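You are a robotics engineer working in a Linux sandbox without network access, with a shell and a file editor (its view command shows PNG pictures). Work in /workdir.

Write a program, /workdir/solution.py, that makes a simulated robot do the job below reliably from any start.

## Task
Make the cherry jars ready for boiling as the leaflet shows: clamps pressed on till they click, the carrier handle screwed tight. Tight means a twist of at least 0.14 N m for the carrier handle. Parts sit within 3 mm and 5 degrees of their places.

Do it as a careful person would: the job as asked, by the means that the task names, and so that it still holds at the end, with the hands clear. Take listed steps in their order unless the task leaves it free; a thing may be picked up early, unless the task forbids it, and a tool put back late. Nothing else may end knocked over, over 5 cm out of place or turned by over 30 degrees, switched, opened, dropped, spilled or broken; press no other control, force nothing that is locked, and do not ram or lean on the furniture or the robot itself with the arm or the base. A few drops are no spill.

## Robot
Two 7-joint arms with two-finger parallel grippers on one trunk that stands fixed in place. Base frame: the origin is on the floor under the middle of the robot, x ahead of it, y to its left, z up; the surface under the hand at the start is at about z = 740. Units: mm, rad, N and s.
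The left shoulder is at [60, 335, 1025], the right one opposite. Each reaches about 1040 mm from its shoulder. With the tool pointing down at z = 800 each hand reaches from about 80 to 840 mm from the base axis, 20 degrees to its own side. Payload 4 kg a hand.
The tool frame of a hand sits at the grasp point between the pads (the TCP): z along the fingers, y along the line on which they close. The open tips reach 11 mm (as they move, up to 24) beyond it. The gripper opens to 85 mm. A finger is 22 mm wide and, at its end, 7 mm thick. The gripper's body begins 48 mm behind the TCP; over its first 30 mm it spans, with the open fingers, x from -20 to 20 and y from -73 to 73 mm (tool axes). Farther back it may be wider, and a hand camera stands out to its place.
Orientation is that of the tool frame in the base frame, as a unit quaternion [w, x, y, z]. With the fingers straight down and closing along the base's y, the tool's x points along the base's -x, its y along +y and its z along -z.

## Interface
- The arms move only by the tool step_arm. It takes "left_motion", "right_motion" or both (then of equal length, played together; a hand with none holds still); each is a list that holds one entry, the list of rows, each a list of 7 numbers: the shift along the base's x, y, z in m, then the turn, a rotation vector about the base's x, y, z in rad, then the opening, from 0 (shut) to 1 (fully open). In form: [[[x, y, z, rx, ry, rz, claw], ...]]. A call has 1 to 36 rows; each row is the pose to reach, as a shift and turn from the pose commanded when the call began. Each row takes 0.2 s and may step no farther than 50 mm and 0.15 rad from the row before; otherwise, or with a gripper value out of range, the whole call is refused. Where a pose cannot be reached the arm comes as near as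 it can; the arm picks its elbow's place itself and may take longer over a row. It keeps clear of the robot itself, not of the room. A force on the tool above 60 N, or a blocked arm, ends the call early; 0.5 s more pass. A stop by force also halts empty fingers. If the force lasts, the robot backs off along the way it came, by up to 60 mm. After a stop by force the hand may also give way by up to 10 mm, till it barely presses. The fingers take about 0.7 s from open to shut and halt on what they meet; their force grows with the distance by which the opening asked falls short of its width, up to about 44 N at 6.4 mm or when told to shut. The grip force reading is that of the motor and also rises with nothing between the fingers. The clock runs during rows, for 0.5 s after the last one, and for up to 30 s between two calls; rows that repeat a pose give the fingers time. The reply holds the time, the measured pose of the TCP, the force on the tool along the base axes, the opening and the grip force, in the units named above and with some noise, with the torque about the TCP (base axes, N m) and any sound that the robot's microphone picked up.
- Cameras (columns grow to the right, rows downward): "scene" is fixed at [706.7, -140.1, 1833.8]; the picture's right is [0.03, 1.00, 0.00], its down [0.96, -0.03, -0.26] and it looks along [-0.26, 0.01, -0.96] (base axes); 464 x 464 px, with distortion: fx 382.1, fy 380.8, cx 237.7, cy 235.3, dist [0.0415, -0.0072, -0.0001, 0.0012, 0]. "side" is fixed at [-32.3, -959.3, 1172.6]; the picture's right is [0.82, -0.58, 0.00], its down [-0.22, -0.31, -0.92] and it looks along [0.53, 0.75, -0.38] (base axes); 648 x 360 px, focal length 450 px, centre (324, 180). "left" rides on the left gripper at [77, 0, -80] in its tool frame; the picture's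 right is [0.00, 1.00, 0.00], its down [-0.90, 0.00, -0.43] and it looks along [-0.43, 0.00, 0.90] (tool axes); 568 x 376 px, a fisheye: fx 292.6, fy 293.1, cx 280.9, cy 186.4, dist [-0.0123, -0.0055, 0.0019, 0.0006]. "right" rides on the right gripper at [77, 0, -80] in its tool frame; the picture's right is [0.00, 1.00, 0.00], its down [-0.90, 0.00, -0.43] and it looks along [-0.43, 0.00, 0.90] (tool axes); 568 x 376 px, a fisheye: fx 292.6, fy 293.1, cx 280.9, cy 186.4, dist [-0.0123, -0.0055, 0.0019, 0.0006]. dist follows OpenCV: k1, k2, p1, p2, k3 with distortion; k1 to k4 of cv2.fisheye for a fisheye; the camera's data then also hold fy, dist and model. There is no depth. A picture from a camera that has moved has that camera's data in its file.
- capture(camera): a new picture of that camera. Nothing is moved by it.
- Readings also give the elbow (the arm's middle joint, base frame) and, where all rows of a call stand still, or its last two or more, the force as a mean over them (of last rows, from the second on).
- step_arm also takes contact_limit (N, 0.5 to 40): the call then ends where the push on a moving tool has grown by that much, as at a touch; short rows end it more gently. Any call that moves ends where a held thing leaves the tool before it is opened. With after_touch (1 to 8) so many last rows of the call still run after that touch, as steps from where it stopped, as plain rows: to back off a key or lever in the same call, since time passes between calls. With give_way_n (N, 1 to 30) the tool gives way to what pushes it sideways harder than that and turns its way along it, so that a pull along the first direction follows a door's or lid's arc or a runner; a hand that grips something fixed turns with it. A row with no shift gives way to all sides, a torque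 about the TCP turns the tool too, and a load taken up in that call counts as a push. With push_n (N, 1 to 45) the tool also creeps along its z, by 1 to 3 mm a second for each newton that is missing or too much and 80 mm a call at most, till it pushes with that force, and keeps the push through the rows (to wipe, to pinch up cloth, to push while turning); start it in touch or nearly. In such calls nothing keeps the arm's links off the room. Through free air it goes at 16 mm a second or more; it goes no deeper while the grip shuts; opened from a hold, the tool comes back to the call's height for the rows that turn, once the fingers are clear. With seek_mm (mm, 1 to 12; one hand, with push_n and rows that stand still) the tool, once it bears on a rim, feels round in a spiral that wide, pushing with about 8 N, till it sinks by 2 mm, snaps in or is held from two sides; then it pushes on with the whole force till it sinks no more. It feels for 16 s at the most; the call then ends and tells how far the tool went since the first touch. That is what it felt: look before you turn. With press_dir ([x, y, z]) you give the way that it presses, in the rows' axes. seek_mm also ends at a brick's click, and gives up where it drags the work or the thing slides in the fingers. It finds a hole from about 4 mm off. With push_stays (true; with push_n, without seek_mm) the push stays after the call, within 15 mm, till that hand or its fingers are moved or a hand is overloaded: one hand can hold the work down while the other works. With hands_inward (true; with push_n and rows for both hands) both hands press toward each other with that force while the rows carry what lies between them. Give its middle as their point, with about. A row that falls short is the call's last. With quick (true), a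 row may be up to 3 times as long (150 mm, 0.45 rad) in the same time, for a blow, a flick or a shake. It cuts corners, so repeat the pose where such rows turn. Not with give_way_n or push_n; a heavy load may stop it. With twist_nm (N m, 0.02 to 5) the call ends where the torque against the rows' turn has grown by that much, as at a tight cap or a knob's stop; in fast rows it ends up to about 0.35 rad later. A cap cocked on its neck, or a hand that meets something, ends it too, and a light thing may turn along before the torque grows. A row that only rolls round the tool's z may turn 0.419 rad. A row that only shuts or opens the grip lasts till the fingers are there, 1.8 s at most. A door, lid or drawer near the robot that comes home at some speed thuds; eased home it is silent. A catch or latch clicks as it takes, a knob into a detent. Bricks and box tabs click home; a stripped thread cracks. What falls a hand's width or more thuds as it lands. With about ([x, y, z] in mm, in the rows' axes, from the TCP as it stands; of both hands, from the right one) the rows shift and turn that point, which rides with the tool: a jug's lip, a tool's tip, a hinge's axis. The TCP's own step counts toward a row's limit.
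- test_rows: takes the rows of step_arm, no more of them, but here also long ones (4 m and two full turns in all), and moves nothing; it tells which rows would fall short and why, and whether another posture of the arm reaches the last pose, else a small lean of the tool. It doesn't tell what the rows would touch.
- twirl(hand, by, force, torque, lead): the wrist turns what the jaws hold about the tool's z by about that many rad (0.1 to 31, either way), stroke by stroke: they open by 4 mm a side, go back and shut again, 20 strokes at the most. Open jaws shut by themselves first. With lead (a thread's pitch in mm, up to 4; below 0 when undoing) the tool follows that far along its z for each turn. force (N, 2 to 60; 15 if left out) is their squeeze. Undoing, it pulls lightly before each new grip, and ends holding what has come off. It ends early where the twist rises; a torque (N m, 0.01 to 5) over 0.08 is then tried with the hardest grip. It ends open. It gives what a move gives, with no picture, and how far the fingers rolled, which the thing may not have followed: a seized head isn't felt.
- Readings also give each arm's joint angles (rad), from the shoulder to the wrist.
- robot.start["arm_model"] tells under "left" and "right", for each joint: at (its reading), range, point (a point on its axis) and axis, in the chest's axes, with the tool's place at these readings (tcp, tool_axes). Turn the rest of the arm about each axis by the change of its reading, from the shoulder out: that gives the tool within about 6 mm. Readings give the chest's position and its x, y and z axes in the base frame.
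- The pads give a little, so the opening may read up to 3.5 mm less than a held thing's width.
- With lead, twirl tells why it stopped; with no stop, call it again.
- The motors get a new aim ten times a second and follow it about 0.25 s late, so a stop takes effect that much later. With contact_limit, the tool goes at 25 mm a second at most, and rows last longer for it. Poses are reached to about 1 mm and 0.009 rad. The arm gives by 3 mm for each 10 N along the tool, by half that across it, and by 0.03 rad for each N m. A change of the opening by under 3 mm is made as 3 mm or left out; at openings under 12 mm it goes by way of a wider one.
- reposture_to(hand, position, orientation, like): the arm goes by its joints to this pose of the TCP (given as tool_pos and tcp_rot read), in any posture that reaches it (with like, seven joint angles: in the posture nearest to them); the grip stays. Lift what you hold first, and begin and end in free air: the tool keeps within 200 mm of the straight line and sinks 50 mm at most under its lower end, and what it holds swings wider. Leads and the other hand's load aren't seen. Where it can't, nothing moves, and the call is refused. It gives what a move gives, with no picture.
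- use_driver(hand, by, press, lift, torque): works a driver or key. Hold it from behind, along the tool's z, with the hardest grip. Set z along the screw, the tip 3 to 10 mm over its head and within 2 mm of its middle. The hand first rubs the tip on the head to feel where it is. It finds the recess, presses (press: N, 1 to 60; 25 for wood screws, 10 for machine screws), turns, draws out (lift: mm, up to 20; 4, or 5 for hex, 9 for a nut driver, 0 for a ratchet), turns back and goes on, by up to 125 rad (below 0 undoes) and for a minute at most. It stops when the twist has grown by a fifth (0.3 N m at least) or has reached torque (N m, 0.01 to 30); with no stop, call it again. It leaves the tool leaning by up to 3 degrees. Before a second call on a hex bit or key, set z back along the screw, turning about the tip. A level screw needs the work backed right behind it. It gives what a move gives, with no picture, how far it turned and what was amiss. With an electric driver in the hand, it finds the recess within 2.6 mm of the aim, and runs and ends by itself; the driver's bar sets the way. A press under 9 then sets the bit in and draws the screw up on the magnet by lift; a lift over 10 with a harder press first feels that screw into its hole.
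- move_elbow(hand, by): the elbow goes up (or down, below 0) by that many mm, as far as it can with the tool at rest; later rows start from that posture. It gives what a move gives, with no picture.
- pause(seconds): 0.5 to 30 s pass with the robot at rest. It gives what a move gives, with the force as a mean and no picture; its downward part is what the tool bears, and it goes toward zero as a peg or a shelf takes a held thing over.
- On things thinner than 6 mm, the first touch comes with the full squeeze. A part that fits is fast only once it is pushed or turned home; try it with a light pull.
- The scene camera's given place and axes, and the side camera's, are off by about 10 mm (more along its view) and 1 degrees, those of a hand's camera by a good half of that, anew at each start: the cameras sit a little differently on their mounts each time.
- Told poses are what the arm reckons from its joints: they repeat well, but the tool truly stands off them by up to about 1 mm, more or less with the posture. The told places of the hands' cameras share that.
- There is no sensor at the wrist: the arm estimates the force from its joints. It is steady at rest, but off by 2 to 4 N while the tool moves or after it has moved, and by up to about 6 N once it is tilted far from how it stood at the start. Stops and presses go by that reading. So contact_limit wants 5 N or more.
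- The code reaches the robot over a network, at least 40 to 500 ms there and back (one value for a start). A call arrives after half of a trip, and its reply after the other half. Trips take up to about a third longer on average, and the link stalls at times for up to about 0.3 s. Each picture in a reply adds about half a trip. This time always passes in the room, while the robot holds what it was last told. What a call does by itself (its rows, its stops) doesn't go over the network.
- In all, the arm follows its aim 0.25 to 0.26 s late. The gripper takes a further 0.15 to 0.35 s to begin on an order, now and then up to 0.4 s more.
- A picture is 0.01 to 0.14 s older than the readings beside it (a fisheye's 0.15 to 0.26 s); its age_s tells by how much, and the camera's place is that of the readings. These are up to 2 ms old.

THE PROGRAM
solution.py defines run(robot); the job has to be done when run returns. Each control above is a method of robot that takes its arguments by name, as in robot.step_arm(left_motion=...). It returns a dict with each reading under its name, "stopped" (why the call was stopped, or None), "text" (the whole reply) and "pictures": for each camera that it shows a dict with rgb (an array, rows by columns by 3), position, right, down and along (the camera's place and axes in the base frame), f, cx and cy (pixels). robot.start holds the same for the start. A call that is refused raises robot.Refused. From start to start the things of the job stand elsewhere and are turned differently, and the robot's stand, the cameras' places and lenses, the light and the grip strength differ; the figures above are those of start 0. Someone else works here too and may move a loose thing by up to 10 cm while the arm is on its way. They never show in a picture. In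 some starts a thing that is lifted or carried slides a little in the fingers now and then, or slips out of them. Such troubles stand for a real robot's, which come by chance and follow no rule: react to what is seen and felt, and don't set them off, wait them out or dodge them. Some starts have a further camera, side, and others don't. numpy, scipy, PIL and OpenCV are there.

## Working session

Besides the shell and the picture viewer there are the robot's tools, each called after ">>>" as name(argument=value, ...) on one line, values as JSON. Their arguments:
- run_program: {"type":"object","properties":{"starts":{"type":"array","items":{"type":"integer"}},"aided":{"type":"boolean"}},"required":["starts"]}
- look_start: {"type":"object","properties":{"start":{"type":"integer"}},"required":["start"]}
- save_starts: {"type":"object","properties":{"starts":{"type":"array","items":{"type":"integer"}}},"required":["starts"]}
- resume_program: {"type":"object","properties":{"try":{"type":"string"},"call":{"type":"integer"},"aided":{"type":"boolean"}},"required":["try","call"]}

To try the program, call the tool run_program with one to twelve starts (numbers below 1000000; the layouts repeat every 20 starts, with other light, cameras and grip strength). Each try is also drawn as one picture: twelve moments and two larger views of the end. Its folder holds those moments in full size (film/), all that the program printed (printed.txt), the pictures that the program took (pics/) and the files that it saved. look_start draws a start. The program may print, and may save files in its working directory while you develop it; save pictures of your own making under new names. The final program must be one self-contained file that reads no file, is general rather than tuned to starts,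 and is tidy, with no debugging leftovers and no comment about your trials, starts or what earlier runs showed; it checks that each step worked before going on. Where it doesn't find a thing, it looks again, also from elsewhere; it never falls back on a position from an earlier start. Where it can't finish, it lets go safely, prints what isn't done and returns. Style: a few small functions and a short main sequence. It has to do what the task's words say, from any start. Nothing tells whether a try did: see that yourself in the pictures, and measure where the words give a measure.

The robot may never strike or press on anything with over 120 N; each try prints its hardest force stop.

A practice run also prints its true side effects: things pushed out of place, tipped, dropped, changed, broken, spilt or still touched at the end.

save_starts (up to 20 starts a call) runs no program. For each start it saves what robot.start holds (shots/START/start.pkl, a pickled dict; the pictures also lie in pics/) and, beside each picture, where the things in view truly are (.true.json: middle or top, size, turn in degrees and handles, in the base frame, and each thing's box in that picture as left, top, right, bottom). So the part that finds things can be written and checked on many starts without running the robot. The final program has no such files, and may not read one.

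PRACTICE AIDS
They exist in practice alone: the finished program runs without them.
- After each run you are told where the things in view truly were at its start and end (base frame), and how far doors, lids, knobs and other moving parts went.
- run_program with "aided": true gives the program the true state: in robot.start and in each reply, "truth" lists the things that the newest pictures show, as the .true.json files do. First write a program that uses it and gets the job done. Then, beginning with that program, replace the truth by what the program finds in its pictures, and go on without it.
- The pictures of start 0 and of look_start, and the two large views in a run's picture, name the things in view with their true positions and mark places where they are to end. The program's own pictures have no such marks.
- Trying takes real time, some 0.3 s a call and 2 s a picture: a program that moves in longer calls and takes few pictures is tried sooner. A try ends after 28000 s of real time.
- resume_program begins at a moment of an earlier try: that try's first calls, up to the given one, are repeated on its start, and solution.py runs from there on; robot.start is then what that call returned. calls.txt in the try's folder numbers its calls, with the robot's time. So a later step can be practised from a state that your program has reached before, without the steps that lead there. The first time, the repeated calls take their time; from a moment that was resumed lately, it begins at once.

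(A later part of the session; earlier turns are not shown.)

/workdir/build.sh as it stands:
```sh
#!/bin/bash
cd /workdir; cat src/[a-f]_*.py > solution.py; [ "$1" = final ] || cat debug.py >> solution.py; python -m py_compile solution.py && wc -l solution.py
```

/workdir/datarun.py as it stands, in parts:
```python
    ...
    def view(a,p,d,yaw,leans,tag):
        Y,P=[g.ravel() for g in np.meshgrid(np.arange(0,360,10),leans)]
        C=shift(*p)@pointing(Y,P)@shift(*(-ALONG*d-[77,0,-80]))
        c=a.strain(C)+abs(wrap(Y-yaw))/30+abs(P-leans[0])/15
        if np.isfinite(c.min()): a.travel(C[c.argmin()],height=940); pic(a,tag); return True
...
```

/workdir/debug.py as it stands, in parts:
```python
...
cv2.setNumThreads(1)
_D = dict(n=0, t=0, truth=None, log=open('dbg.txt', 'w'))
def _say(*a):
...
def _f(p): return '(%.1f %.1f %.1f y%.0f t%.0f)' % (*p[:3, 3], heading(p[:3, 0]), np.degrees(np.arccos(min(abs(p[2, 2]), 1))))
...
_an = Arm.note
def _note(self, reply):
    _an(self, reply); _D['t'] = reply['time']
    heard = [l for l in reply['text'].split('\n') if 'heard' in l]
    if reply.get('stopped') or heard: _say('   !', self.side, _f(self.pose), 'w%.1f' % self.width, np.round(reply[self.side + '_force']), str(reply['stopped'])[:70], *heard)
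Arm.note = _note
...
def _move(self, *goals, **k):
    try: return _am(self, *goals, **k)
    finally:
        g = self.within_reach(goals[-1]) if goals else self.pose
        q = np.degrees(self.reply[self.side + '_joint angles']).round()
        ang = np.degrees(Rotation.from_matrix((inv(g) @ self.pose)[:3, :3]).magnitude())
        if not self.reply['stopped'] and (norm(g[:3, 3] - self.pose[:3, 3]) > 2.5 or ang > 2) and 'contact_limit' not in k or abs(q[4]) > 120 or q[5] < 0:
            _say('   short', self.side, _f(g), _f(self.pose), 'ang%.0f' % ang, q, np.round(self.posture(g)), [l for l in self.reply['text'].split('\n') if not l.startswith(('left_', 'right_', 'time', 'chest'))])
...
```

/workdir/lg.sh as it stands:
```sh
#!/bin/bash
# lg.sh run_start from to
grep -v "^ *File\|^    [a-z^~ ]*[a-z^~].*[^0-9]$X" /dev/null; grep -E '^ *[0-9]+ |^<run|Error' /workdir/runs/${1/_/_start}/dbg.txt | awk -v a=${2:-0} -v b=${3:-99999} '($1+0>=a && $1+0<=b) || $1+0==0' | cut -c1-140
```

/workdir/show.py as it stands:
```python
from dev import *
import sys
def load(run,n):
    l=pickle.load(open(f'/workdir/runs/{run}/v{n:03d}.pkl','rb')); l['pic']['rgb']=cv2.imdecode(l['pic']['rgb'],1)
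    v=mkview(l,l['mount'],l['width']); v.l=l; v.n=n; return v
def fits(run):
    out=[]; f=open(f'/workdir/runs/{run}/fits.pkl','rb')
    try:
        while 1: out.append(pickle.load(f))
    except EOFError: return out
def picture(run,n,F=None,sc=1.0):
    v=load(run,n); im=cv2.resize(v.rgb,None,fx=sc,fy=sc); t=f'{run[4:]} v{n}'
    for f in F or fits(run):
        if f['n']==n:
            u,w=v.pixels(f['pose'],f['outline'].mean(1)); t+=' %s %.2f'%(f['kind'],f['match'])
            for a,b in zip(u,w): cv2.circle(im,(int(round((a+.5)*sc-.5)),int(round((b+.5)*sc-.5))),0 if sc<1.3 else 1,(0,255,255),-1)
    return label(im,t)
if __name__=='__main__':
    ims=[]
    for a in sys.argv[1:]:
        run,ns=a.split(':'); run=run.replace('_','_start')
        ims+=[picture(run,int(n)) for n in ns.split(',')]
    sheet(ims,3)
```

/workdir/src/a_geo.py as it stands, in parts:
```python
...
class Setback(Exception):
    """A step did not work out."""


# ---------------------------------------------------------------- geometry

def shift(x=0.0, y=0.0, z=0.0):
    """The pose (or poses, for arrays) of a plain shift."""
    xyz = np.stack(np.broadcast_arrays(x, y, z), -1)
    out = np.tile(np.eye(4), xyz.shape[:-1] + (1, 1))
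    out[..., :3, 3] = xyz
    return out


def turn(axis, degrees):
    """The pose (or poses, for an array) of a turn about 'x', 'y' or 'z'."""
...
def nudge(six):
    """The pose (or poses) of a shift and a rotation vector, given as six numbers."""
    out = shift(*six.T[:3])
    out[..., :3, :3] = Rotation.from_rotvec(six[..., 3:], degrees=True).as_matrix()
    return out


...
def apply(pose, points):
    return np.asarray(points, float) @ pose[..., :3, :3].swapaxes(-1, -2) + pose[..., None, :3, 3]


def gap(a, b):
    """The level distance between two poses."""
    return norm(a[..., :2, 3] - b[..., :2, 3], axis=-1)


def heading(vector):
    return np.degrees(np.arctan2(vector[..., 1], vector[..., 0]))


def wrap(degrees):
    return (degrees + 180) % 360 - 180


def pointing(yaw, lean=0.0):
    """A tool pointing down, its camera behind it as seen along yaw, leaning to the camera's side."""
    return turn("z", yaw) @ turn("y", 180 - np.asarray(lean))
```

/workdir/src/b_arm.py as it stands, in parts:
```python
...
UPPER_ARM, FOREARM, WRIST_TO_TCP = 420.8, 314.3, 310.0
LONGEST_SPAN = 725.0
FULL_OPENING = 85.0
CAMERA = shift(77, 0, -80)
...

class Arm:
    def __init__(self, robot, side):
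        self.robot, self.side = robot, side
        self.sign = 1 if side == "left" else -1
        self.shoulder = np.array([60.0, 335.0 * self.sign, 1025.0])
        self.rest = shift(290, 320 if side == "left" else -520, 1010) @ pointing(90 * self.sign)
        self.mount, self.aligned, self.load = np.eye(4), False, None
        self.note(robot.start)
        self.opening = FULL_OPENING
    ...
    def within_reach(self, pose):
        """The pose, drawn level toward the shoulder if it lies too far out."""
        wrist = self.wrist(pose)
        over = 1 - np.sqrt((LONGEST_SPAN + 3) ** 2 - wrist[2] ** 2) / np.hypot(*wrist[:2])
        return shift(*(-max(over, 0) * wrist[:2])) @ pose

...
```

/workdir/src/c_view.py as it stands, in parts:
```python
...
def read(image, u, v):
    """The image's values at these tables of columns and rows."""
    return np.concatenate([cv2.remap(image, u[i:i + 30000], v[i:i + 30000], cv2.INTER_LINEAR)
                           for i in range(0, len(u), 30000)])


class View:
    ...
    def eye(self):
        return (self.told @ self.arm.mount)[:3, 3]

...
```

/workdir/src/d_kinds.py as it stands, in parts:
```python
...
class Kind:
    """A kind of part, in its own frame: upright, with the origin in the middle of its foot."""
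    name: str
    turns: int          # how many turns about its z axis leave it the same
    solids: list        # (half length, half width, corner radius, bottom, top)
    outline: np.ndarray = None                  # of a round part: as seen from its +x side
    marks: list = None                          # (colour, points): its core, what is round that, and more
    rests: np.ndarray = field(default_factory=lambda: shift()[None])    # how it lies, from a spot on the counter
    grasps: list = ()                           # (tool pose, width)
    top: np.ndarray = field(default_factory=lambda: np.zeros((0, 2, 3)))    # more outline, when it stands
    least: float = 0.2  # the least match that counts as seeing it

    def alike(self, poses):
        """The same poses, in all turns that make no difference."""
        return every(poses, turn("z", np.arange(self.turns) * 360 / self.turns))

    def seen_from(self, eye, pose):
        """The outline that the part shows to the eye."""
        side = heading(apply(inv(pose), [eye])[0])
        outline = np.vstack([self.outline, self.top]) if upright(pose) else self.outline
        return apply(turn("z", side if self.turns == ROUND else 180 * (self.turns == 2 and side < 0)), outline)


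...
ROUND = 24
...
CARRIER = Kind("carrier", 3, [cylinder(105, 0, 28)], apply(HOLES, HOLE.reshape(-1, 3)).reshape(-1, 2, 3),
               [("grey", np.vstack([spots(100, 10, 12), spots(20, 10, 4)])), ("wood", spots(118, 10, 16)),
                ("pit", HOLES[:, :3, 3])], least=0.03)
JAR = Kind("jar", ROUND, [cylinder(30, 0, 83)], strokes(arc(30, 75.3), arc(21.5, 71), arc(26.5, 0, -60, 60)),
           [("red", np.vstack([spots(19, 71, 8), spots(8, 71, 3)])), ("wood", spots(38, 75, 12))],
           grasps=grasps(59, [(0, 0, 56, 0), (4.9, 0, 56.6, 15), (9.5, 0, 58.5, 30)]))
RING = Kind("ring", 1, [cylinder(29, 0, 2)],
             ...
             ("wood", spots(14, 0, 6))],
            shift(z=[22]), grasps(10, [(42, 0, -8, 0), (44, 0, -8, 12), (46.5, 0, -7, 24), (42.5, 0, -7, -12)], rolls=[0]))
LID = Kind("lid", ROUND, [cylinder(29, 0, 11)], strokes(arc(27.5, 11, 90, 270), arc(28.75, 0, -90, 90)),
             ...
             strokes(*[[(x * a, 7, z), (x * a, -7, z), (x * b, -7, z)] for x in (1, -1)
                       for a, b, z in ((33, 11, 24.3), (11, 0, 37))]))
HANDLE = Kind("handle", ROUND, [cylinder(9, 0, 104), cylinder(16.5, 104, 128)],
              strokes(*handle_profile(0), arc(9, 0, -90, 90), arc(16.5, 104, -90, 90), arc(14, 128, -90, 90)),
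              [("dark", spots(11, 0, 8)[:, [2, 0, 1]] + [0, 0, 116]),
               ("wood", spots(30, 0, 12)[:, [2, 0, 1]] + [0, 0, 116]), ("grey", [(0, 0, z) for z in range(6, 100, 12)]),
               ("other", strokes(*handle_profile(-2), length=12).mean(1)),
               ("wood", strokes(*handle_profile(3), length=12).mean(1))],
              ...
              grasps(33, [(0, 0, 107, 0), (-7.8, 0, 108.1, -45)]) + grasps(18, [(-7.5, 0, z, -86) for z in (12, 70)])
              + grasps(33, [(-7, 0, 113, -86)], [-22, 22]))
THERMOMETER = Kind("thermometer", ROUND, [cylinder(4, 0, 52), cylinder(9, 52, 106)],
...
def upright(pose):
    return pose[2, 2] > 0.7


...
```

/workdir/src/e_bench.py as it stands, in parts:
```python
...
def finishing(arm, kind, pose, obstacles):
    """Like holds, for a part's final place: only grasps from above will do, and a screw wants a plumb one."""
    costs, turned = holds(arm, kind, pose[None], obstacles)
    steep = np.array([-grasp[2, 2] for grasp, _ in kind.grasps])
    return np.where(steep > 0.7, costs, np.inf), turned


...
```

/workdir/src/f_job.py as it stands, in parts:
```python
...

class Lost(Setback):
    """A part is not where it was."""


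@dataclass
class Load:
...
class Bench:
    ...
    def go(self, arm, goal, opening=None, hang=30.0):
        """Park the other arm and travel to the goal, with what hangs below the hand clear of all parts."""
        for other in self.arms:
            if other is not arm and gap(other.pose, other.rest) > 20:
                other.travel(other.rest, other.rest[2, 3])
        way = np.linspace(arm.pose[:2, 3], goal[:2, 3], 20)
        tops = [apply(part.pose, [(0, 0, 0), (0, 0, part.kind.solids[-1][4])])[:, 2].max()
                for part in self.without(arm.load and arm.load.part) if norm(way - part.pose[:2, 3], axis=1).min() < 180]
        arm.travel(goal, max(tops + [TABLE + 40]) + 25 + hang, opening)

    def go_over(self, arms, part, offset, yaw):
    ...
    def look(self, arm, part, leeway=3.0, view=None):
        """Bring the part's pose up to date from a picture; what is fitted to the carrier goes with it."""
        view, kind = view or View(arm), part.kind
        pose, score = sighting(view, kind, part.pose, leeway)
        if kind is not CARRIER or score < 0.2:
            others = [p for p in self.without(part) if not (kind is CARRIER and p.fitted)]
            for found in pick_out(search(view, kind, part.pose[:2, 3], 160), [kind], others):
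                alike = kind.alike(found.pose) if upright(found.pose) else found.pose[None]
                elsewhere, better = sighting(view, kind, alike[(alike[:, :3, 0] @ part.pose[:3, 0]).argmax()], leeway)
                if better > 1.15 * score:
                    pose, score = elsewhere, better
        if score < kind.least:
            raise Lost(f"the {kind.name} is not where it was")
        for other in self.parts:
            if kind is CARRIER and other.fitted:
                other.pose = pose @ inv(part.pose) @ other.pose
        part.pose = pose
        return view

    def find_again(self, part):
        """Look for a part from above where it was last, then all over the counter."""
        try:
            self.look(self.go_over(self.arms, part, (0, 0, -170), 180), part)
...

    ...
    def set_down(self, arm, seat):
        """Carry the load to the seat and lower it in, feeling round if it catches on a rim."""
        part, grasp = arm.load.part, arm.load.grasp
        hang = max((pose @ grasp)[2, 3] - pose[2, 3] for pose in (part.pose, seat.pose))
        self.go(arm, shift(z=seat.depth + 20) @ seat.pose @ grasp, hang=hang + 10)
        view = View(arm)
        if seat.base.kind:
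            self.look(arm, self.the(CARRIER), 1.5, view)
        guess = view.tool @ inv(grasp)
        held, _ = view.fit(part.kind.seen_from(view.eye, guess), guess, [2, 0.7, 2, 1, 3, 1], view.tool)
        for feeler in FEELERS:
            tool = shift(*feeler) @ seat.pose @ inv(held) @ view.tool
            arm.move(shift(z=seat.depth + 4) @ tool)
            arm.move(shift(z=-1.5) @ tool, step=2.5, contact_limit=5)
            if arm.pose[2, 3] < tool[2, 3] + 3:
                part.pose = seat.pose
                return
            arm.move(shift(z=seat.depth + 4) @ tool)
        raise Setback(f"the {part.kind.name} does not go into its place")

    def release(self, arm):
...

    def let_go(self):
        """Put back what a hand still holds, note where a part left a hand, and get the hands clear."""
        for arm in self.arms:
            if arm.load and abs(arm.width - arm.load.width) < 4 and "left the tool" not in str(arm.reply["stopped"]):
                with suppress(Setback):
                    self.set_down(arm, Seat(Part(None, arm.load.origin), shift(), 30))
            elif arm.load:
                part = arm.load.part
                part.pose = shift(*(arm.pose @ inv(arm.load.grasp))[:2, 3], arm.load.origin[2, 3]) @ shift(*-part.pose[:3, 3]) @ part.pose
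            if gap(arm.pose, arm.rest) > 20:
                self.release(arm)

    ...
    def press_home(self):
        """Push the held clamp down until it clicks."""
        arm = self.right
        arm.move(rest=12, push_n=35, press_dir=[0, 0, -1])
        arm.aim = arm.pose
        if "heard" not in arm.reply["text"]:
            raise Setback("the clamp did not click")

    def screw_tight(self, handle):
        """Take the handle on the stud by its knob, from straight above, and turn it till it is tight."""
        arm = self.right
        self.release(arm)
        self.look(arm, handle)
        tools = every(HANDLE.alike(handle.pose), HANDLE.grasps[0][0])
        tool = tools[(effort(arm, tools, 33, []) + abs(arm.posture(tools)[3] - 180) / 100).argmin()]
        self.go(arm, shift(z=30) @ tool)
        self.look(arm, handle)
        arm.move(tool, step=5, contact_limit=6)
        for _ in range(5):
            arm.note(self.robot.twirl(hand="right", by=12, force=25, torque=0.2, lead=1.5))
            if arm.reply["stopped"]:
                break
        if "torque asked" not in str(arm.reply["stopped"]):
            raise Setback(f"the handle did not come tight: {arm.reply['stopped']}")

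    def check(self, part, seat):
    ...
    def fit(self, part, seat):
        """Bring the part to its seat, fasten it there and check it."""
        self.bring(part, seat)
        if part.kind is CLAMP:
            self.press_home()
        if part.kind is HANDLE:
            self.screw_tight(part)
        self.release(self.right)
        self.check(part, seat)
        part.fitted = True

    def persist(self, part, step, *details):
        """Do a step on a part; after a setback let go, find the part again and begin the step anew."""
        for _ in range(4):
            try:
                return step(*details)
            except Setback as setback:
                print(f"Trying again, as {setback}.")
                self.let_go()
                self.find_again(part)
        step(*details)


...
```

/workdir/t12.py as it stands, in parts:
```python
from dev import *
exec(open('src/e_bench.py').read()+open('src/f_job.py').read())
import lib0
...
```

```bash
cd /workdir; echo == 21; ./lg.sh 017_21 90 | grep -B24 -A12 "jar does not" | cut -c1-125; echo == 23; ./lg.sh 017_23 90 | grep -B6 -A8 "clamp is not" | cut -c1-125;  grep -h "check ring" runs/017_*/dbg.txt | cut -c1-120; grep -h "short" runs/017_start{21,23,33}/dbg.txt | cut -c1-300
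```

```text
== 21
  93   -> None (508.9 -127.1 825.5 y36 t30) w58.9
  95   v22 look carrier (467.7 -177.0 740.0 y-160 t0) m0.71 d [-0.1 -0.8  0. ] [0.  0.  0.1]
  95   v22 check jar (508.5 -128.4 750.0 y-160 t0) m0.22 d [0.3 0.5 0. ] [ 0.  0. -0.]
  95 fit jar(573.5 240.1 740.0 y12 t0) seat(404.6 -166.3 750.0 y-160 t0)
  95 take right jar(573.5 240.1 740.0 y42 t0)  
  99   v23 look jar (573.0 240.0 740.0 y42 t0) m0.60 d [-0.5 -0.1  0. ] [ 0.  0. -0.]
 100   v24 look jar (572.9 240.3 740.0 y42 t0) m0.58 d [-0.1  0.3  0. ] [ 0.  0. -0.]
 104   -> True (573.3 240.0 815.3 y42 t15) w58.9
 104 set_down right seat(404.6 -166.3 750.0 y-70 t0)
 109   v25 look carrier (468.0 -176.7 740.0 y-160 t0) m0.59 d [0.2 0.4 0. ] [ 0.  0. -0.]
 109   v25 set_down jar (407.4 -172.7 791.2 y-70 t4) m0.50 d [ 1.8  0.  -2.8] [0.1 4.3 0.6]
 112    ! right (404.4 -164.7 841.9 y-69 t11) w58.9 [ 1. -1. -2.] stopped in row 4 (right hand): the force on the tool change
 115    ! right (405.0 -163.0 842.3 y-69 t10) w58.9 [ 2. -1. -2.] stopped in row 3 (right hand): the force on the tool change
 118    ! right (403.6 -164.4 842.1 y-69 t11) w58.9 [ 2. -1. -1.] stopped in row 3 (right hand): the force on the tool change
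 121    ! right (403.5 -165.4 841.8 y-69 t11) w58.9 [ 1. -1. -1.] stopped in row 3 (right hand): the force on the tool change
 124    ! right (404.5 -166.7 841.3 y-69 t11) w58.9 [ 0. -2. -1.] stopped in row 4 (right hand): the force on the tool change
 127    ! right (405.4 -164.2 842.1 y-69 t10) w58.9 [ 1. -1. -2.] stopped in row 3 (right hand): the force on the tool change
 130    ! right (405.9 -162.4 842.4 y-69 t11) w58.9 [ 0. -2. -3.] stopped in row 3 (right hand): the force on the tool change
 133    ! right (404.2 -162.8 842.3 y-69 t10) w58.9 [ 0. -2. -2.] stopped in row 3 (right hand): the force on the tool change
 136    ! right (402.3 -163.5 842.5 y-69 t11) w58.9 [ 3.  0. -1.] stopped in row 3 (right hand): the force on the tool change
 140    ! right (402.5 -165.9 842.0 y-69 t11) w58.9 [ 2. -0. -3.] stopped in row 3 (right hand): the force on the tool change
 143    ! right (404.8 -166.9 840.9 y-69 t11) w58.9 [ 2. -0. -2.] stopped in row 4 (right hand): the force on the tool change
 146    ! right (405.9 -167.2 838.8 y-69 t11) w58.9 [ 0. -2. -2.] stopped in row 5 (right hand): the force on the tool change
 149    ! right (405.8 -165.5 839.7 y-69 t11) w58.9 [-0. -2. -1.] stopped in row 4 (right hand): the force on the tool change
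 150 SETBACK the jar does not go into its place
 150 let_go
 150 set_down right seat(572.9 240.3 740.0 y42 t0)
 155   v26 set_down jar (575.5 242.0 790.2 y42 t2) m0.45 d [ 0.2  0.  -0.4] [ 0.1  2.1 -0.1]
 160   -> None (574.0 241.0 815.4 y42 t13) w58.9
 163 find_again jar(572.9 240.3 740.0 y42 t0)
 172   v27 look jar (574.6 241.1 740.0 y42 t0) m0.53 d [1.6 0.8 0. ] [ 0.  0. -0.]
 172 fit jar(574.6 241.1 740.0 y42 t0) seat(404.9 -165.9 750.0 y-160 t0)
 172 take right jar(574.6 241.1 740.0 y42 t0)  
 182   v28 look jar (573.6 240.8 740.0 y42 t0) m0.57 d [-0.9 -0.3  0. ] [ 0.  0. -0.]
 183   v29 look jar (573.4 240.1 740.0 y42 t0) m0.61 d [-0.3 -0.7  0. ] [ 0.  0. -0.]
 188   -> True (573.3 240.0 814.8 y42 t15) w58.9
 188 set_down right seat(404.9 -165.9 750.0 y-70 t0)
== 23
 302   v56 look carrier (500.2 -285.1 740.0 y-154 t0) m0.76 d [ 0.2 -0.2 -0. ] [0. 0. 0.]
 302   v56 check lid (437.0 -281.6 828.0 y-154 t0) m0.74 d [0.8 0.3 0. ] [ 0.  0. -0.]
 302 fit clamp(283.8 -323.4 747.0 y171 t90) seat(528.8 -342.2 818.0 y-154 t0)
 302 take left clamp(283.8 -323.4 747.0 y171 t90)  
 312    short left (290.9 -276.3 816.1 y-99 t45) (290.5 -276.7 816.1 y-98 t45) ang0 [ 30.  58. -43. 101. -25.  -1.  78.] [ 47
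 312   v57 look clamp (280.9 -323.9 747.0 y171 t90) m0.06 d [-2.9 -0.5  0. ] [-0. -0.  0.]
 312 SETBACK the clamp is not where it was
 312 let_go
 314    short left (290.6 -276.7 816.2 y-98 t45) (290.6 -276.7 816.2 y-98 t45) ang0 [ 30.  58. -43. 101. -25.  -1.  78.] [ 47
 315 find_again clamp(283.8 -323.4 747.0 y171 t90)
 327   v58 look clamp (283.5 -324.0 747.0 y171 t90) m0.01 d [-0.1 -0.6  0. ] [ 0.  -0.  -0.6]
 327   v58 look clamp (247.3 -276.7 747.0 y-174 t90) m0.47 d [-0.  -0.1  0. ] [0.  0.  0.4]
 327 fit clamp(247.3 -276.7 747.0 y-174 t90) seat(528.8 -342.2 818.0 y-154 t0)
 327 take right clamp(247.3 -276.7 747.0 y-174 t90)  
 333   v59 look clamp (245.3 -275.8 747.0 y-174 t90) m0.49 d [-1.7  0.9  0. ] [ 0.  -0.  -0.8]
 147   v31 check ring (429.7 -145.2 827.1 y111 t0) m0.81 d [-0.5 -0.2  1.1] [-0.1 -0.1 -0.5]
 175   v36 check ring (414.5 -254.2 826.5 y-69 t1) m0.82 d [ 0.5 -0.3  0.5] [-0.3 -0.4  0.2]
 204   v41 check ring (516.7 -214.6 826.0 y-69 t1) m0.81 d [ 0.2 -0.5  0. ] [ 0.5 -1.3 -0.2]
 227   v36 check ring (490.2 -235.4 825.8 y-70 t1) m0.82 d [-0.1 -0.1 -0.2] [-0.6 -1.3 -0.3]
 259   v41 check ring (508.9 -127.1 826.8 y110 t1) m0.82 d [-0.6 -0.4  0.8] [-0.3 -0.6 -0.6]
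 285   v46 check ring (404.0 -165.4 826.7 y110 t1) m0.84 d [-0.6  0.2  0.7] [ 0.7 -0.7 -0.2]
 176   v31 check ring (436.9 -91.3 826.8 y119 t1) m0.83 d [0.  0.3 0.8] [-0.1 -0.8 -0.3]
 212   v36 check ring (438.2 -204.3 829.6 y-60 t6) m0.75 d [1.7 1.2 3.6] [-3.4  5.   0.3]
 246   v41 check ring (435.9 -201.9 827.2 y-60 t1) m0.77 d [-0.3 -0.1  1.2] [-1.2 -0.7  0.3]
 283   v46 check ring (532.8 -148.8 826.2 y-61 t1) m0.77 d [0.2 0.2 0.2] [ 0.2 -1.   0.2]
 158   v31 check ring (529.1 -341.8 826.9 y-64 t0) m0.81 d [-0.2  0.1  0.9] [-0.3 -0.2 -0.1]
 186   v36 check ring (535.5 -231.2 827.3 y116 t1) m0.85 d [ 0.7 -0.2  1.3] [-0.6 -0.7 -0. ]
 216   v41 check ring (437.3 -279.3 826.1 y116 t1) m0.84 d [ 0.9 -0.9  0.1] [ 0.4 -0.4 -0. ]
 148   v31 check ring (515.4 -303.8 826.5 y-58 t1) m0.81 d [ 0.  -0.3  0.5] [-0.1 -0.6  0.4]
 176   v36 check ring (511.2 -192.2 826.9 y121 t1) m0.83 d [-0.3  0.3  0.9] [-0.2 -0.7 -0.6]
 202   v41 check ring (416.7 -250.5 827.0 y122 t1) m0.79 d [-0.8  0.   1. ] [-0.1 -0.6 -0.3]
 404    short right (276.1 -49.1 761.8 y-74 t50) (276.0 -48.8 764.9 y-74 t50) ang0 [-28.  75. -55. 135. -70.  -5.  -6.] [294.  94.  50. 194.] ["right joints allow a turn about the tool's z of: [3.142, -5.934]", "stopped in row 16 (right hand): the force on the tool changed by as much as was asked; t
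 405    short right (275.9 -48.8 764.9 y-74 t50) (275.9 -48.8 764.9 y-74 t50) ang0 [-28.  75. -55. 135. -70.  -5.  -6.] [293.  94.  50. 193.] ["right joints allow a turn about the tool's z of: [3.142, -5.934]"]
 312    short left (290.9 -276.3 816.1 y-99 t45) (290.5 -276.7 816.1 y-98 t45) ang0 [ 30.  58. -43. 101. -25.  -1.  78.] [ 474. -101.   29.   45.] ["left joints allow a turn about the tool's z of: [3.665, -5.76]"]
 314    short left (290.6 -276.7 816.2 y-98 t45) (290.6 -276.7 816.2 y-98 t45) ang0 [ 30.  58. -43. 101. -25.  -1.  78.] [ 475. -100.   29.   46.] ["left joints allow a turn about the tool's z of: [3.665, -5.76]"]
 244    short right (511.4 -191.2 899.9 y46 t0) (511.5 -191.1 897.0 y46 t1) ang0 [13. 30. -6. 95.  4. 54. 26.] [506.  -0.  55. 208.] ["right joints allow a turn about the tool's z of: [4.538, -3.491]"]
```

```bash
cd /workdir; python show.py 017_21:25,26,30 017_23:57,58 017_22:35; ./lg.sh 017_21 188 200 | cut -c1-125
```

```text
   0 survey  
 188   -> True (573.3 240.0 814.8 y42 t15) w58.9
 188 set_down right seat(404.9 -165.9 750.0 y-70 t0)
 193   v30 look carrier (467.8 -176.2 740.0 y-160 t0) m0.61 d [-0.2  0.5  0. ] [0. 0. 0.]
 193   v30 set_down jar (404.5 -166.4 788.5 y-70 t0) m0.47 d [ 0.3  0.2 -0.6] [ 0.3  0.2 -0. ]
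 197    ! right (404.7 -165.5 825.1 y-70 t15) w58.9 [ 2. -2. -2.] stopped in row 11 (right hand): the force on the tool chang
 197   -> None (404.7 -165.5 825.1 y-70 t15) w58.9
 199   v31 look carrier (468.1 -176.8 740.0 y-160 t0) m0.75 d [ 0.3 -0.6  0. ] [ 0.   0.  -0.1]
 199   v31 check jar (404.8 -165.4 750.0 y-160 t0) m0.48 d [-0.  -0.6  0. ] [0. 0. 0.]
 199 fit ring(345.0 -404.8 762.0 y174 t0) seat(490.0 -236.0 826.0 y-70 t0)
 199 take right ring(345.0 -404.8 762.0 y174 t0)  
<run_path>.Lost: the carrier is not where it was
```

View /workdir/v/a.png

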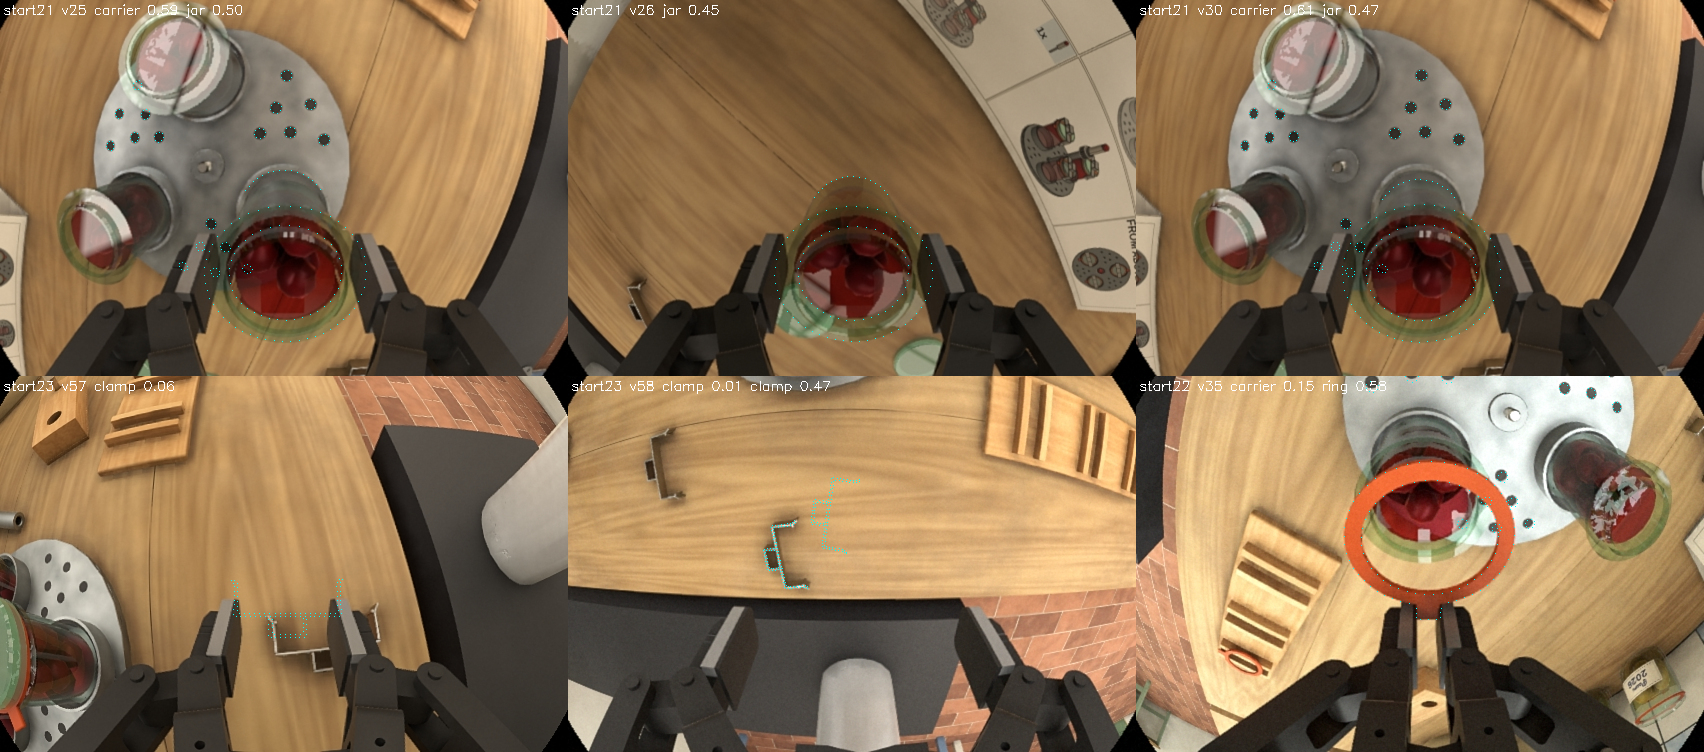

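```bash
cd /workdir; grep -h "look carrier" runs/017_start{20,21,22,23,33}/dbg.txt | awk '$2=="v12"||$2=="v13"||$2=="v14"||$2=="v15"||$2=="v11"{print $2,$10}' | tr '\n' ' '; cp -r src src_017
python - <<'E'
import re
def sub(f,a,b):
    s=open(f).read(); assert s.count(a)==1,(f,a,s.count(a)); open(f,'w').write(s.replace(a,b))
f='src/b_arm.py'
s=open(f).read()
i=s.index('class Arm:')
s=s[:i]+'''def motion(start, end):
    """The shift and the rotation vector that lead from one pose to the other."""
    spin = Rotation.from_matrix(end[:3, :3] @ start[:3, :3].T).as_rotvec(degrees=True)
    return np.concatenate([end[:3, 3] - start[:3, 3], spin])


def level_range(height):
    """How near to the shoulder and how far from it the wrist may be, at this height over it."""
    upright_arm = 58 + np.sqrt(np.maximum(FOREARM ** 2 - (UPPER_ARM - 4 - height) ** 2, 0))
    folded, stretched = (np.sqrt(np.maximum(span ** 2 - height ** 2, 0)) for span in (260, 729))
    return np.maximum(upright_arm, folded), stretched


class Arm:
    def __init__(self, robot, side):
        self.robot, self.side = robot, side
        self.sign = 1 if side == "left" else -1
        self.shoulder = np.array([60.0, 335.0 * self.sign, 1025.0])
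        self.rest = shift(*RESTS[side]) @ pointing(90 * self.sign)
        self.mount, self.aligned, self.load = np.eye(4), False, None
        self.opening, self.sounds = FULL_OPENING, []
        self.note(robot.start)

    def note(self, reply):
        """Take over the readings of a reply."""
        w, x, y, z = reply[self.side + "_tcp_rot"]
        self.pose = shift(*reply[self.side + "_tool_pos"])
        self.pose[:3, :3] = Rotation.from_quat([x, y, z, w]).as_matrix()
        self.width = reply[self.side + "_width"]
        self.roll = 180 - self.sign * np.degrees(reply[self.side + "_joint angles"][6])
        self.elbow = np.array(reply[self.side + "_elbow"])
        self.sounds += [line for line in reply["text"].splitlines() if "heard" in line]
        self.aim, self.stopped = self.pose, reply.get("stopped") or ""

    def call(self, control, **arguments):
        try:
            self.note(control(**arguments))
        except self.robot.Refused as refusal:
            raise Setback(f"a call was refused ({refusal})") from refusal

    def wrist(self, poses):
        """The wrist's place, from the shoulder."""
        return poses[..., :3, 3] - WRIST_TO_TCP * poses[..., :3, 2] - self.shoulder

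    def posture(self, poses):
        """Span from shoulder to wrist, and the wrist's swing, bend and roll, with the elbow up."""
        wrist = self.wrist(poses)
        span = norm(wrist, axis=-1)
        fold = (span ** 2 + FOREARM ** 2 - UPPER_ARM ** 2) / (2 * span * FOREARM)
        slope = np.arcsin(wrist[..., 2] / span) - np.arccos(np.clip(fold, -1, 1))
        forearm = turn("z", heading(wrist)) @ turn("y", 90 - np.degrees(slope))
        tool = forearm[..., :3, :3].swapaxes(-1, -2) @ poses[..., :3, :3]
        bend = np.degrees(np.arccos(np.clip(tool[..., 2, 2], -1, 1)))
        roll = np.degrees(np.arctan2(-tool[..., 2, 1], -tool[..., 2, 0])) % 360
        return span, heading(tool[..., 2]), bend, roll

    def strain(self, poses):
        """How awkward these poses are for the arm; infinite where it should not go."""
        span, swing, bend, roll = self.posture(poses)
        wrist = self.wrist(poses)
        level, (nearest, farthest) = norm(wrist[..., :2], axis=-1), level_range(wrist[..., 2])
        x, y, _ = np.moveaxis(wrist + self.shoulder, -1, 0)
        parked = shift(*RESTS["right" if self.side == "left" else "left"])
        own_side = (gap(shift(x, y), parked) > 240) & (gap(poses, parked) > 150) & (x > 210) & (y < 380)
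        fine = (own_side & (level > nearest + 4) & (level < farthest - 4) & (abs(swing) < 115)
                & (bend > 11) & (bend < MOST_BEND - 1) & (abs(roll - 180) < 155))
        cost = np.maximum(span - 670, 0) / 50 + np.maximum(abs(roll - 180) - 125, 0) / 30
        return np.where(fine, cost + np.maximum(32 - bend, 0) / 8, np.inf)

    def eased(self, place, yaw, pitch, bank):
        """The tool's pose, leaning less and moved level as far as the arm's joints call for."""
        share = np.linspace(1, 0, 21)
        tools = shift(*place) @ turn("z", yaw) @ turn("y", share * pitch) @ turn("x", share * bank) @ pointing(0)
        tool = tools[np.argmax(self.posture(tools)[2] < MOST_BEND)]
        wrist = self.wrist(tool)
        level = norm(wrist[:2])
        return shift(*wrist[:2] * (np.clip(level, *level_range(wrist[2])) / level - 1)) @ tool

    def path(self, goals, step):
        """Poses a step apart through the goals; the wrist rolls the way that its joint allows."""
        start, roll = self.aim, self.roll
        for goal in goals:
            first, last = (Rotation.from_matrix((p @ pointing(0))[:3, :3]).as_euler("ZYX", degrees=True)
                           for p in (start, goal))
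            angles = wrap(last - first)
            if abs(angles).max() > 5 or gap(start, goal) > 40:
                end_roll = self.posture(goal)[3]
                needed = end_roll - roll + wrap(heading(self.wrist(goal)) - heading(self.wrist(start)))
                angles[0], roll = needed + wrap(angles[0] - needed), end_roll
            way = goal[:3, 3] - start[:3, 3]
            count = int(np.ceil(max(norm(way) / step, norm(angles) / 7.5, 1e-3)))
            for part in np.arange(1, count + 1) / count:
                yield self.eased(start[:3, 3] + part * way, *(first + part * angles))
            start = goal

    def rows(self, goals, step):
        """The path, filled in where it goes too far for one row."""
        out = [self.aim]
        for pose in self.path(goals, step):
            last, way = out[-1], motion(out[-1], pose)
            count = int(max(norm(way[:3]) / 48, norm(way[3:]) / 8.3)) + 1
            out += [shift(*last[:3, 3]) @ nudge(way * (i + 1) / count) @ shift(*-last[:3, 3]) @ last for i in range(count)]
        return out[1:]

    def move(self, *goals, opening=None, step=42.0, **options):
        """Go through the goals; returns whether the arm met something, if the options let it."""
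        if opening is not None:
            self.opening = opening
        poses = self.rows(goals, step) if goals else [self.aim]
        poses += poses[-1:]
        for first in range(0, len(poses) - 1, 35):
            part = poses[first:first + 36]
            rows = [[*motion(self.aim, pose) * ROW_UNITS, self.opening / FULL_OPENING] for pose in part]
            self.call(self.robot.step_arm, **{self.side + "_motion": [np.array(rows).tolist()]}, **options)
            miss = self.pose[:3, 3] - part[-1][:3, 3]
            if "left the tool" in self.stopped or self.stopped and not options:
                raise Setback(f"the {self.side} hand was {self.stopped}")
            if self.stopped:
                return True
            if norm(miss) > 20 and not options:
                raise Stuck(f"the {self.side} arm did not get there")
            if norm(miss) < 2.5:
                self.aim = shift(*(0.3 * miss)) @ part[-1]
        return False

    def lift(self, by, **options):
        return self.move(shift(z=by) @ self.aim, **options)

    def raise_elbow(self):
        """Keep the elbow over the arm's line, away from the wall and from the trunk."""
        wrist = self.wrist(self.pose)
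        aside = (self.elbow - self.shoulder) @ [-wrist[1], wrist[0], 0] / np.hypot(*wrist[:2])
        if abs(aside) > 70:
            self.call(self.robot.move_elbow, hand=self.side, by=150)

    def unwind(self, goal):
        """Go to the goal joint by joint, into the usual posture."""
        *_, pose = self.path([goal], 1000)
        _, _, bend, roll = self.posture(pose)
        like = [-self.sign * heading(self.wrist(pose)), 35, 0, 95, 0, bend, self.sign * (180 - roll)]
        self.call(self.robot.reposture_to, hand=self.side, position=pose[:3, 3].tolist(), like=np.radians(like).tolist(),
                  orientation=np.roll(Rotation.from_matrix(pose[:3, :3]).as_quat(), 1).tolist())

    def travel(self, goal, height, opening=None):
        """Go up to the height, across and down to the goal."""
        self.raise_elbow()
        up, across = (shift(z=max(height - pose[2, 3], 0)) @ pose for pose in (self.aim, goal))
        try:
            self.move(up, across, goal, opening=opening)
        except Stuck:
            self.unwind(shift(z=50) @ across)
            self.move(across, goal)
'''
s=s.replace('LONGEST_SPAN = 725.0\n','MOST_BEND = 108.0\nRESTS = {"left": (315, 330, 885), "right": (300, -540, 930)}\nROW_UNITS = np.repeat([0.001, np.pi / 180], 3)\n')
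open(f,'w').write(s)
sub('src/a_geo.py','''    """A step did not work out."""
''','''    """A step did not work out."""


class Stuck(Setback):
    """An arm's joints are at their end."""


class Lost(Setback):
    """A part is not where it was."""
''')
f='src/f_job.py'
sub(f,'''class Lost(Setback):
    """A part is not where it was."""


''','')
sub(f,'''            if other is not arm and gap(other.pose, other.rest) > 20:
                other.travel(other.rest, other.rest[2, 3])
        way =''','''            if other is not arm and gap(other.pose, other.rest) > 20:
                self.travel(other, other.rest, None, 50)
        self.travel(arm, goal, opening, hang)

    def travel(self, arm, goal, opening, hang):
        """Take the hand to the goal, so high that what hangs below it clears all parts."""
        way =''')
sub(f,'"""Park the other arm and travel to the goal, with what hangs below the hand clear of all parts."""','"""Park the other arm and travel to the goal."""')
sub(f,'''        if score < kind.least:
            raise Lost''','''        if score < kind.least and kind is CARRIER:
            return view
        if score < kind.least:
            raise Lost''')
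sub(f,'guess, [2, 0.7, 2, 1, 3, 1], view.tool)','guess, [2, 0.7, 2, 0.7, part.kind.sway, 0.7], view.tool)')
sub(f,'"left the tool" not in str(arm.reply["stopped"])','"left the tool" not in arm.stopped')
sub(f,'''        arm.move(rest=12, push_n=35, press_dir=[0, 0, -1])
        arm.aim = arm.pose
        if "heard" not in arm.reply["text"]:
            raise Setback("the clamp did not click")
''','''        arm.sounds.clear()
        arm.lift(-30, step=2.5, contact_limit=36)
        self.release(arm)
        if "snap" not in "".join(arm.sounds[-1:]):
            raise Setback("the clamp did not click")
''')
sub(f,'''            arm.note(self.robot.twirl(hand="right", by=12, force=25, torque=0.2, lead=1.5))
            if arm.reply["stopped"]:
                break
        if "torque asked" not in str(arm.reply["stopped"]):
            raise Setback(f"the handle did not come tight: {arm.reply['stopped']}")
''','''            arm.call(self.robot.twirl, hand="right", by=12, force=25, torque=0.2, lead=1.25)
            if arm.stopped:
                break
        if "torque asked" not in arm.stopped:
            raise Setback(f"the handle did not come tight ({arm.stopped})")
        self.release(arm)
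''')
sub(f,'''            self.press_home()
        if part.kind is HANDLE:
            self.screw_tight(part)
        self.release(self.right)
''','''            self.press_home()
        elif part.kind is HANDLE:
            self.screw_tight(part)
        else:
            self.release(self.right)
''')
sub(f,'''        for _ in range(4):
            try:
                return step(*details)
            except Setback as setback:
                print(f"Trying again, as {setback}.")
                self.let_go()
                self.find_again(part)
        step(*details)
''','''        for attempt in range(5):
            try:
                if attempt:
                    self.let_go()
                    self.find_again(part)
                return step(*details)
            except Setback as setback:
                print(f"Setback: {setback}.")
        raise Setback(f"nothing helped with the {part.kind.name}")
''')
f='src/d_kinds.py'
sub(f,'''    top: np.ndarray = field(default_factory=lambda: np.zeros((0, 2, 3)))    # more outline, when it stands
    least: float = 0.2  # the least match that counts as seeing it
''','''    top: np.ndarray = field(default_factory=lambda: np.zeros((0, 2, 3)))    # more outline, as seen from its top
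    least: float = 0.2  # the least match that counts as seeing it
    sway: float = 2.0   # how far it may turn between the pads
    lean: float = 50.0  # how far the hand may lean to put it into its place
''')
sub(f,'''        side = heading(apply(inv(pose), [eye])[0])
        outline = np.vstack([self.outline, self.top]) if upright(pose) else self.outline
        return apply(turn("z", side if self.turns == ROUND else 180 * (self.turns == 2 and side < 0)), outline)
''','''        eye = apply(inv(pose), [eye])[0]
        outline = np.vstack([self.outline, self.top]) if eye[2] > 0.65 * norm(eye) else self.outline
        outline = apply(turn("z", heading(eye) if self.turns == ROUND else 180 * (self.turns == 2 and eye[1] < 0)), outline)
        along, sight = outline[:, 1] - outline[:, 0], outline[:, 0] - eye
        return outline[abs((along * sight).sum(1)) < 0.93 * norm(along, axis=1) * norm(sight, axis=1)]
''')
sub(f,'least=0.03)','least=0.3)')
sub(f,'(9.5, 0, 58.5, 30)]))','(9.5, 0, 58.5, 30)]), sway=0.7)')
sub(f,"for a, b, z in ((33, 11, 24.3), (11, 0, 37))]))","for a, b, z in ((33, 11, 24.3), (11, 0, 37))]), lean=20)")
sub(f,'[-22, 22]))','[-22, 22]), sway=3)')
sub(f,'rolls=[0]))','rolls=[0]), sway=3)')
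f='src/e_bench.py'
sub(f,'only grasps from above will do, and a screw wants a plumb one.','only grasps from above will do.')
sub(f,'steep > 0.7','steep > np.cos(np.radians(kind.lean))')
f='debug.py'
sub(f,"_an(self, reply); _D['t'] = reply['time']","_an(self, reply); _D['t'] = reply['time']; self.reply = dict(reply, stopped=reply.get('stopped'))\n    print('%4.0f' % _D['t'], self.side, _f(self.pose), np.degrees(reply[self.side + '_joint angles']).round(), 'w%.1f' % self.width, np.round(reply[self.side + '_force']), file=_D['q'], flush=True)")
sub(f,"log=open('dbg.txt', 'w'))","log=open('dbg.txt', 'w'), q=open('joints.txt', 'w'))")
sub(f,"g = self.within_reach(goals[-1]) if goals else self.pose","g = list(self.path(goals[-1:], 1000))[-1] if goals else self.pose")
sub(f,"or abs(q[4]) > 120 or q[5] < 0:","or abs(q[4]) > 120 or q[5] < -10 or q[1] < 2:")
sub(f,"str(reply['stopped'])[:70]","str(reply['stopped']).replace('the force on the tool changed by as much as was asked', 'touch').replace('stopped in ', '')[:60]")
E
./build.sh; cat t10.py; OMP_NUM_THREADS=1 python t10.py 'range(20)' 2>&1 | tail -25 | cut -c1-250
```

```text
v11 m0.82 v12 m0.86 v13 m0.83 v14 m0.82 v11 m0.87 v12 m0.87 v13 m0.86 v14 m0.84 v11 m0.81 v12 m0.86 v13 m0.85 v14 m0.86 v11 m0.84 v12 m0.87 v13 m0.84 v14 m0.82 v11 m0.88 v12 m0.88 v13 m0.86 v14 m0.87 1065 solution.py
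from data import *
import lib0,types,time,sys
exec(''.join(open(f).read() for f in sorted(glob.glob('/workdir/src/[a-e]_*.py'))))
def world(i):
    tr=truth(i); L=log(i) or []; P=[]
    T=lambda n:[t for t in tr if t['name']==n]
    at=lambda t,z=740:shift(*t['centre'][:2],z)
    P+=[Part(CARRIER,at(t)@turn('z',t['yaw'])) for t in T('jar carrier')]
    P+=[Part(JAR,at(t)) for t in T('cherry jar')]+[Part(LID,at(t)) for t in T('glass lid')]
    for t in T('rubber ring'):
        p=at(t,762)@turn('z',t['yaw']-90)@shift(-4.5); P+=[Part(RING,p@shift(14)),Part(RAILS,p)]
    P+=[Part(CLAMP,at(t)@turn('z',t['yaw'])@shift(y=-5.5)@CLAMP.rests[0]) for t in T('spring clamp')]
    th=T('thermometer')[0]; P+=[Part(THERMOMETER,at(th,745)),Part(BLOCK,at(th)@turn('z',th['yaw']+180)@shift(40))]
    t=T('carrier handle')[0]; ax=0
    for l in L:
        if l['tag']=='carrier handle':
            import dev; v=dev.mkview(l,dev.holemount(i)); F=dev.search(v,dev.HANDLE,v.eye,150); ax=heading(-max(F,key=lambda f:f.score).pose[:3,2])
    if not any(l['tag']=='carrier handle' for l in L): ax={8:-110,12:-150}.get(i,90)+0
    P+=[Part(HANDLE,at(t)@turn('z',ax)@shift(-52)@HANDLE.rests[0])]
    return P
if __name__=='__main__':
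  for i in eval(sys.argv[1]):
    rb=types.SimpleNamespace(start=lib0.st(i)); arms=[Arm(rb,'right'),Arm(rb,'left')]; P=world(i); C=P[0]; out=''; t0=time.time()
    B=[p for p in P if p.kind is BLOCK][0]
    def places(c):
        cups=[c@turn('z',a)@shift(64,0,10)@turn('z',-a) for a in (90,210,330)]
        return [(JAR,p) for p in cups]+[(RING,p@shift(z=76)@turn('z',a)) for p,a in zip(cups,(90,-90,-90))]+[(LID,p@shift(z=78)) for p in cups]+[(CLAMP,p@shift(z=67)) for p in cups]+[(HANDLE,c@shift(z=19)),(THERMOMETER,c@shift(z=90))]
    fr=CARRIER.alike(C.pose); cs=[sum(finishing(arms[0],k,p,[])[0].min() for k,p in places(c)) for c in fr]; C.pose=fr[np.argmin(cs)]
    for k,g in places(C.pose):
        cand=[p for p in P if p.kind is k and not p.fitted]
        if not cand: out+=' (no %s)'%k.name; continue
        p=min(cand,key=lambda p:gap(p.pose,C.pose)); O=[q for q in P if q is not p]; out+=' '+k.name[0].upper()
        for n in range(5):
            st=stopovers(k,O)+([(B.pose@shift(35,0,5))[None]] if k is HANDLE else [])
            try: arm,(gr,w),a,b=next_carry(arms,p,g,st,O)
            except Setback: out+='!!'; break
            lean=lambda q:round(np.degrees(np.arccos(-(q@gr)[2,2])))
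            out+=arm.side[0]+(str(lean(a)) if lean(a)>5 else ''); p.pose=b
            if gap(b,g)<1: break
        p.pose=g; p.fitted=True
    print(i,np.round(cs,1),out,'%.1fs'%(time.time()-t0))
0 [0.  2.4 1.2]  Jr Jr Jr15 Rr24 Rr12 Rr Lr Lr Lr12 Cll45r Cl20l45r Clr45r Hr41 Tr 12.9s
1 [2.3 0.  1.2]  Jr Jlr Jr15 Rr12 Rr12 Rr12 Lr Lr Lr12 Cl45r Cl20l45r Cl20l45r Hrr41 Tr 11.3s
2 [1.3 0.  1.9]  Jr Jr Jr Rr12 Rr12 Rr12 Lr12 Lr12 Ll12r Cl45r Cr45r Cl20r45r Hrr41 Tr 9.6s
3 [inf 0.  0.5]  Jr Jr Jr Rr12 Rr12 Rr Lr Lr12 Ll12r Cll45r Cr45r Crl45r Hrr41 Tr 12.6s
4 [3.5 0.  1.1]  Jr Jr Jr Rr12 Rr12 Rr12 Lr Lr12 Ll12r Cl45r Cl45r Cl45r Hr41 Tr 9.1s
5 [3.5 0.  1.1]  Jr Jr Jr30 Rr12 Rr12 Rr12 Lr12 Lr12 Lr Clr45r Cl45r Clr45r Hrr41 Tr 10.0s
6 [inf  0.  1.]  Jr Jr Jr15 Rr12 Rr Rr Lr Lr Lr12 Cr45r Cl20l45r Cll45r Hrr41 Tr 10.6s
7 [inf 0.3 0.1]  Jr Jr Jr15 Rr Rr Rr Lr Lr Lr12 Cll45r Cll45r Clr45r Hr22r41 Tr 14.7s
8 [inf 6.9 5.9]  Jr15 Jr15 Jr Rr24 Rr Rr Lr12 Lr Llr Cr45r15 Crl45r Clr45r Hr41 Tr15 12.5s
9 [0.  inf 0.6]  Jr15 Jr30 Jlr Rr Rr Rr Lr Lr12 Ll12r Cll45r Cll45r Cll45r Hr22r41 Tr 12.3s
10 [inf  0.  1.]  Jr15 Jr15 Jr15 Rr Rr Rr Lr Lr Llr Cl45r Cl45r Cl45r Hr22r41 Tr 9.6s
11 [0.3 inf 1.6]  Jr Jr Jr15 Rr12 Rr Rr Lr Lr Ll12r Cll45r Cl20l45r Clr45r Hr41 Tr 13.5s
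12 [inf 1.4 1.4]  Jr Jr15 Jlr Rr12 Rr Rr Lr12 Lr Lr12 Cl45r Cr45r Cl45r Hrr41 Tr 11.9s
13 [inf 0.  0.4]  Jr Jr Jr15 Rr24 Rr24 Rr24 Lr Lr Lr12 Cll45r Cll45r Cl45r Hrr41 Tr 11.4s
14 [2.6 0.  1.3]  Jr Jr Jr Rr12 Rr Rr Ll12r Llr Llr Crl45r Cll45r Cl45r Hrr41 Tr 11.0s
15 [inf 0.  0.6]  Jr Jr Jr15 Rr12 Rr12 Rr Lr12 Lr Lr12 Cl45r Cll45r Cl45r Hr41 Tr 11.8s
16 [inf 0.  0.5]  Jr Jr Jr30 Rr Rr Rr Lr Lr Ll12r Crl45r Cl45r Cr45r Hrr41 Tr 9.2s
17 [3.  0.  1.5]  Jr Jr Jr15 Rr12 Rr Rr Lr12 Lr12 Ll12r Crl45r Cl45r Cll45r Hr41 Tr 11.4s
18 [0.  1.  3.2]  Jr Jr15 Jr30 Rr Rr Rr Lr Lr Lr12 Cr45r Cl45r Cl45r Hr41 Tr 8.1s
19 [1.3 0.  1.8]  Jr Jr Jr15 Rr Rr12 Rr Lr12 Lr Lr12 Cll45r Cl45r Cr45r Hr41 Tr 8.7s
```

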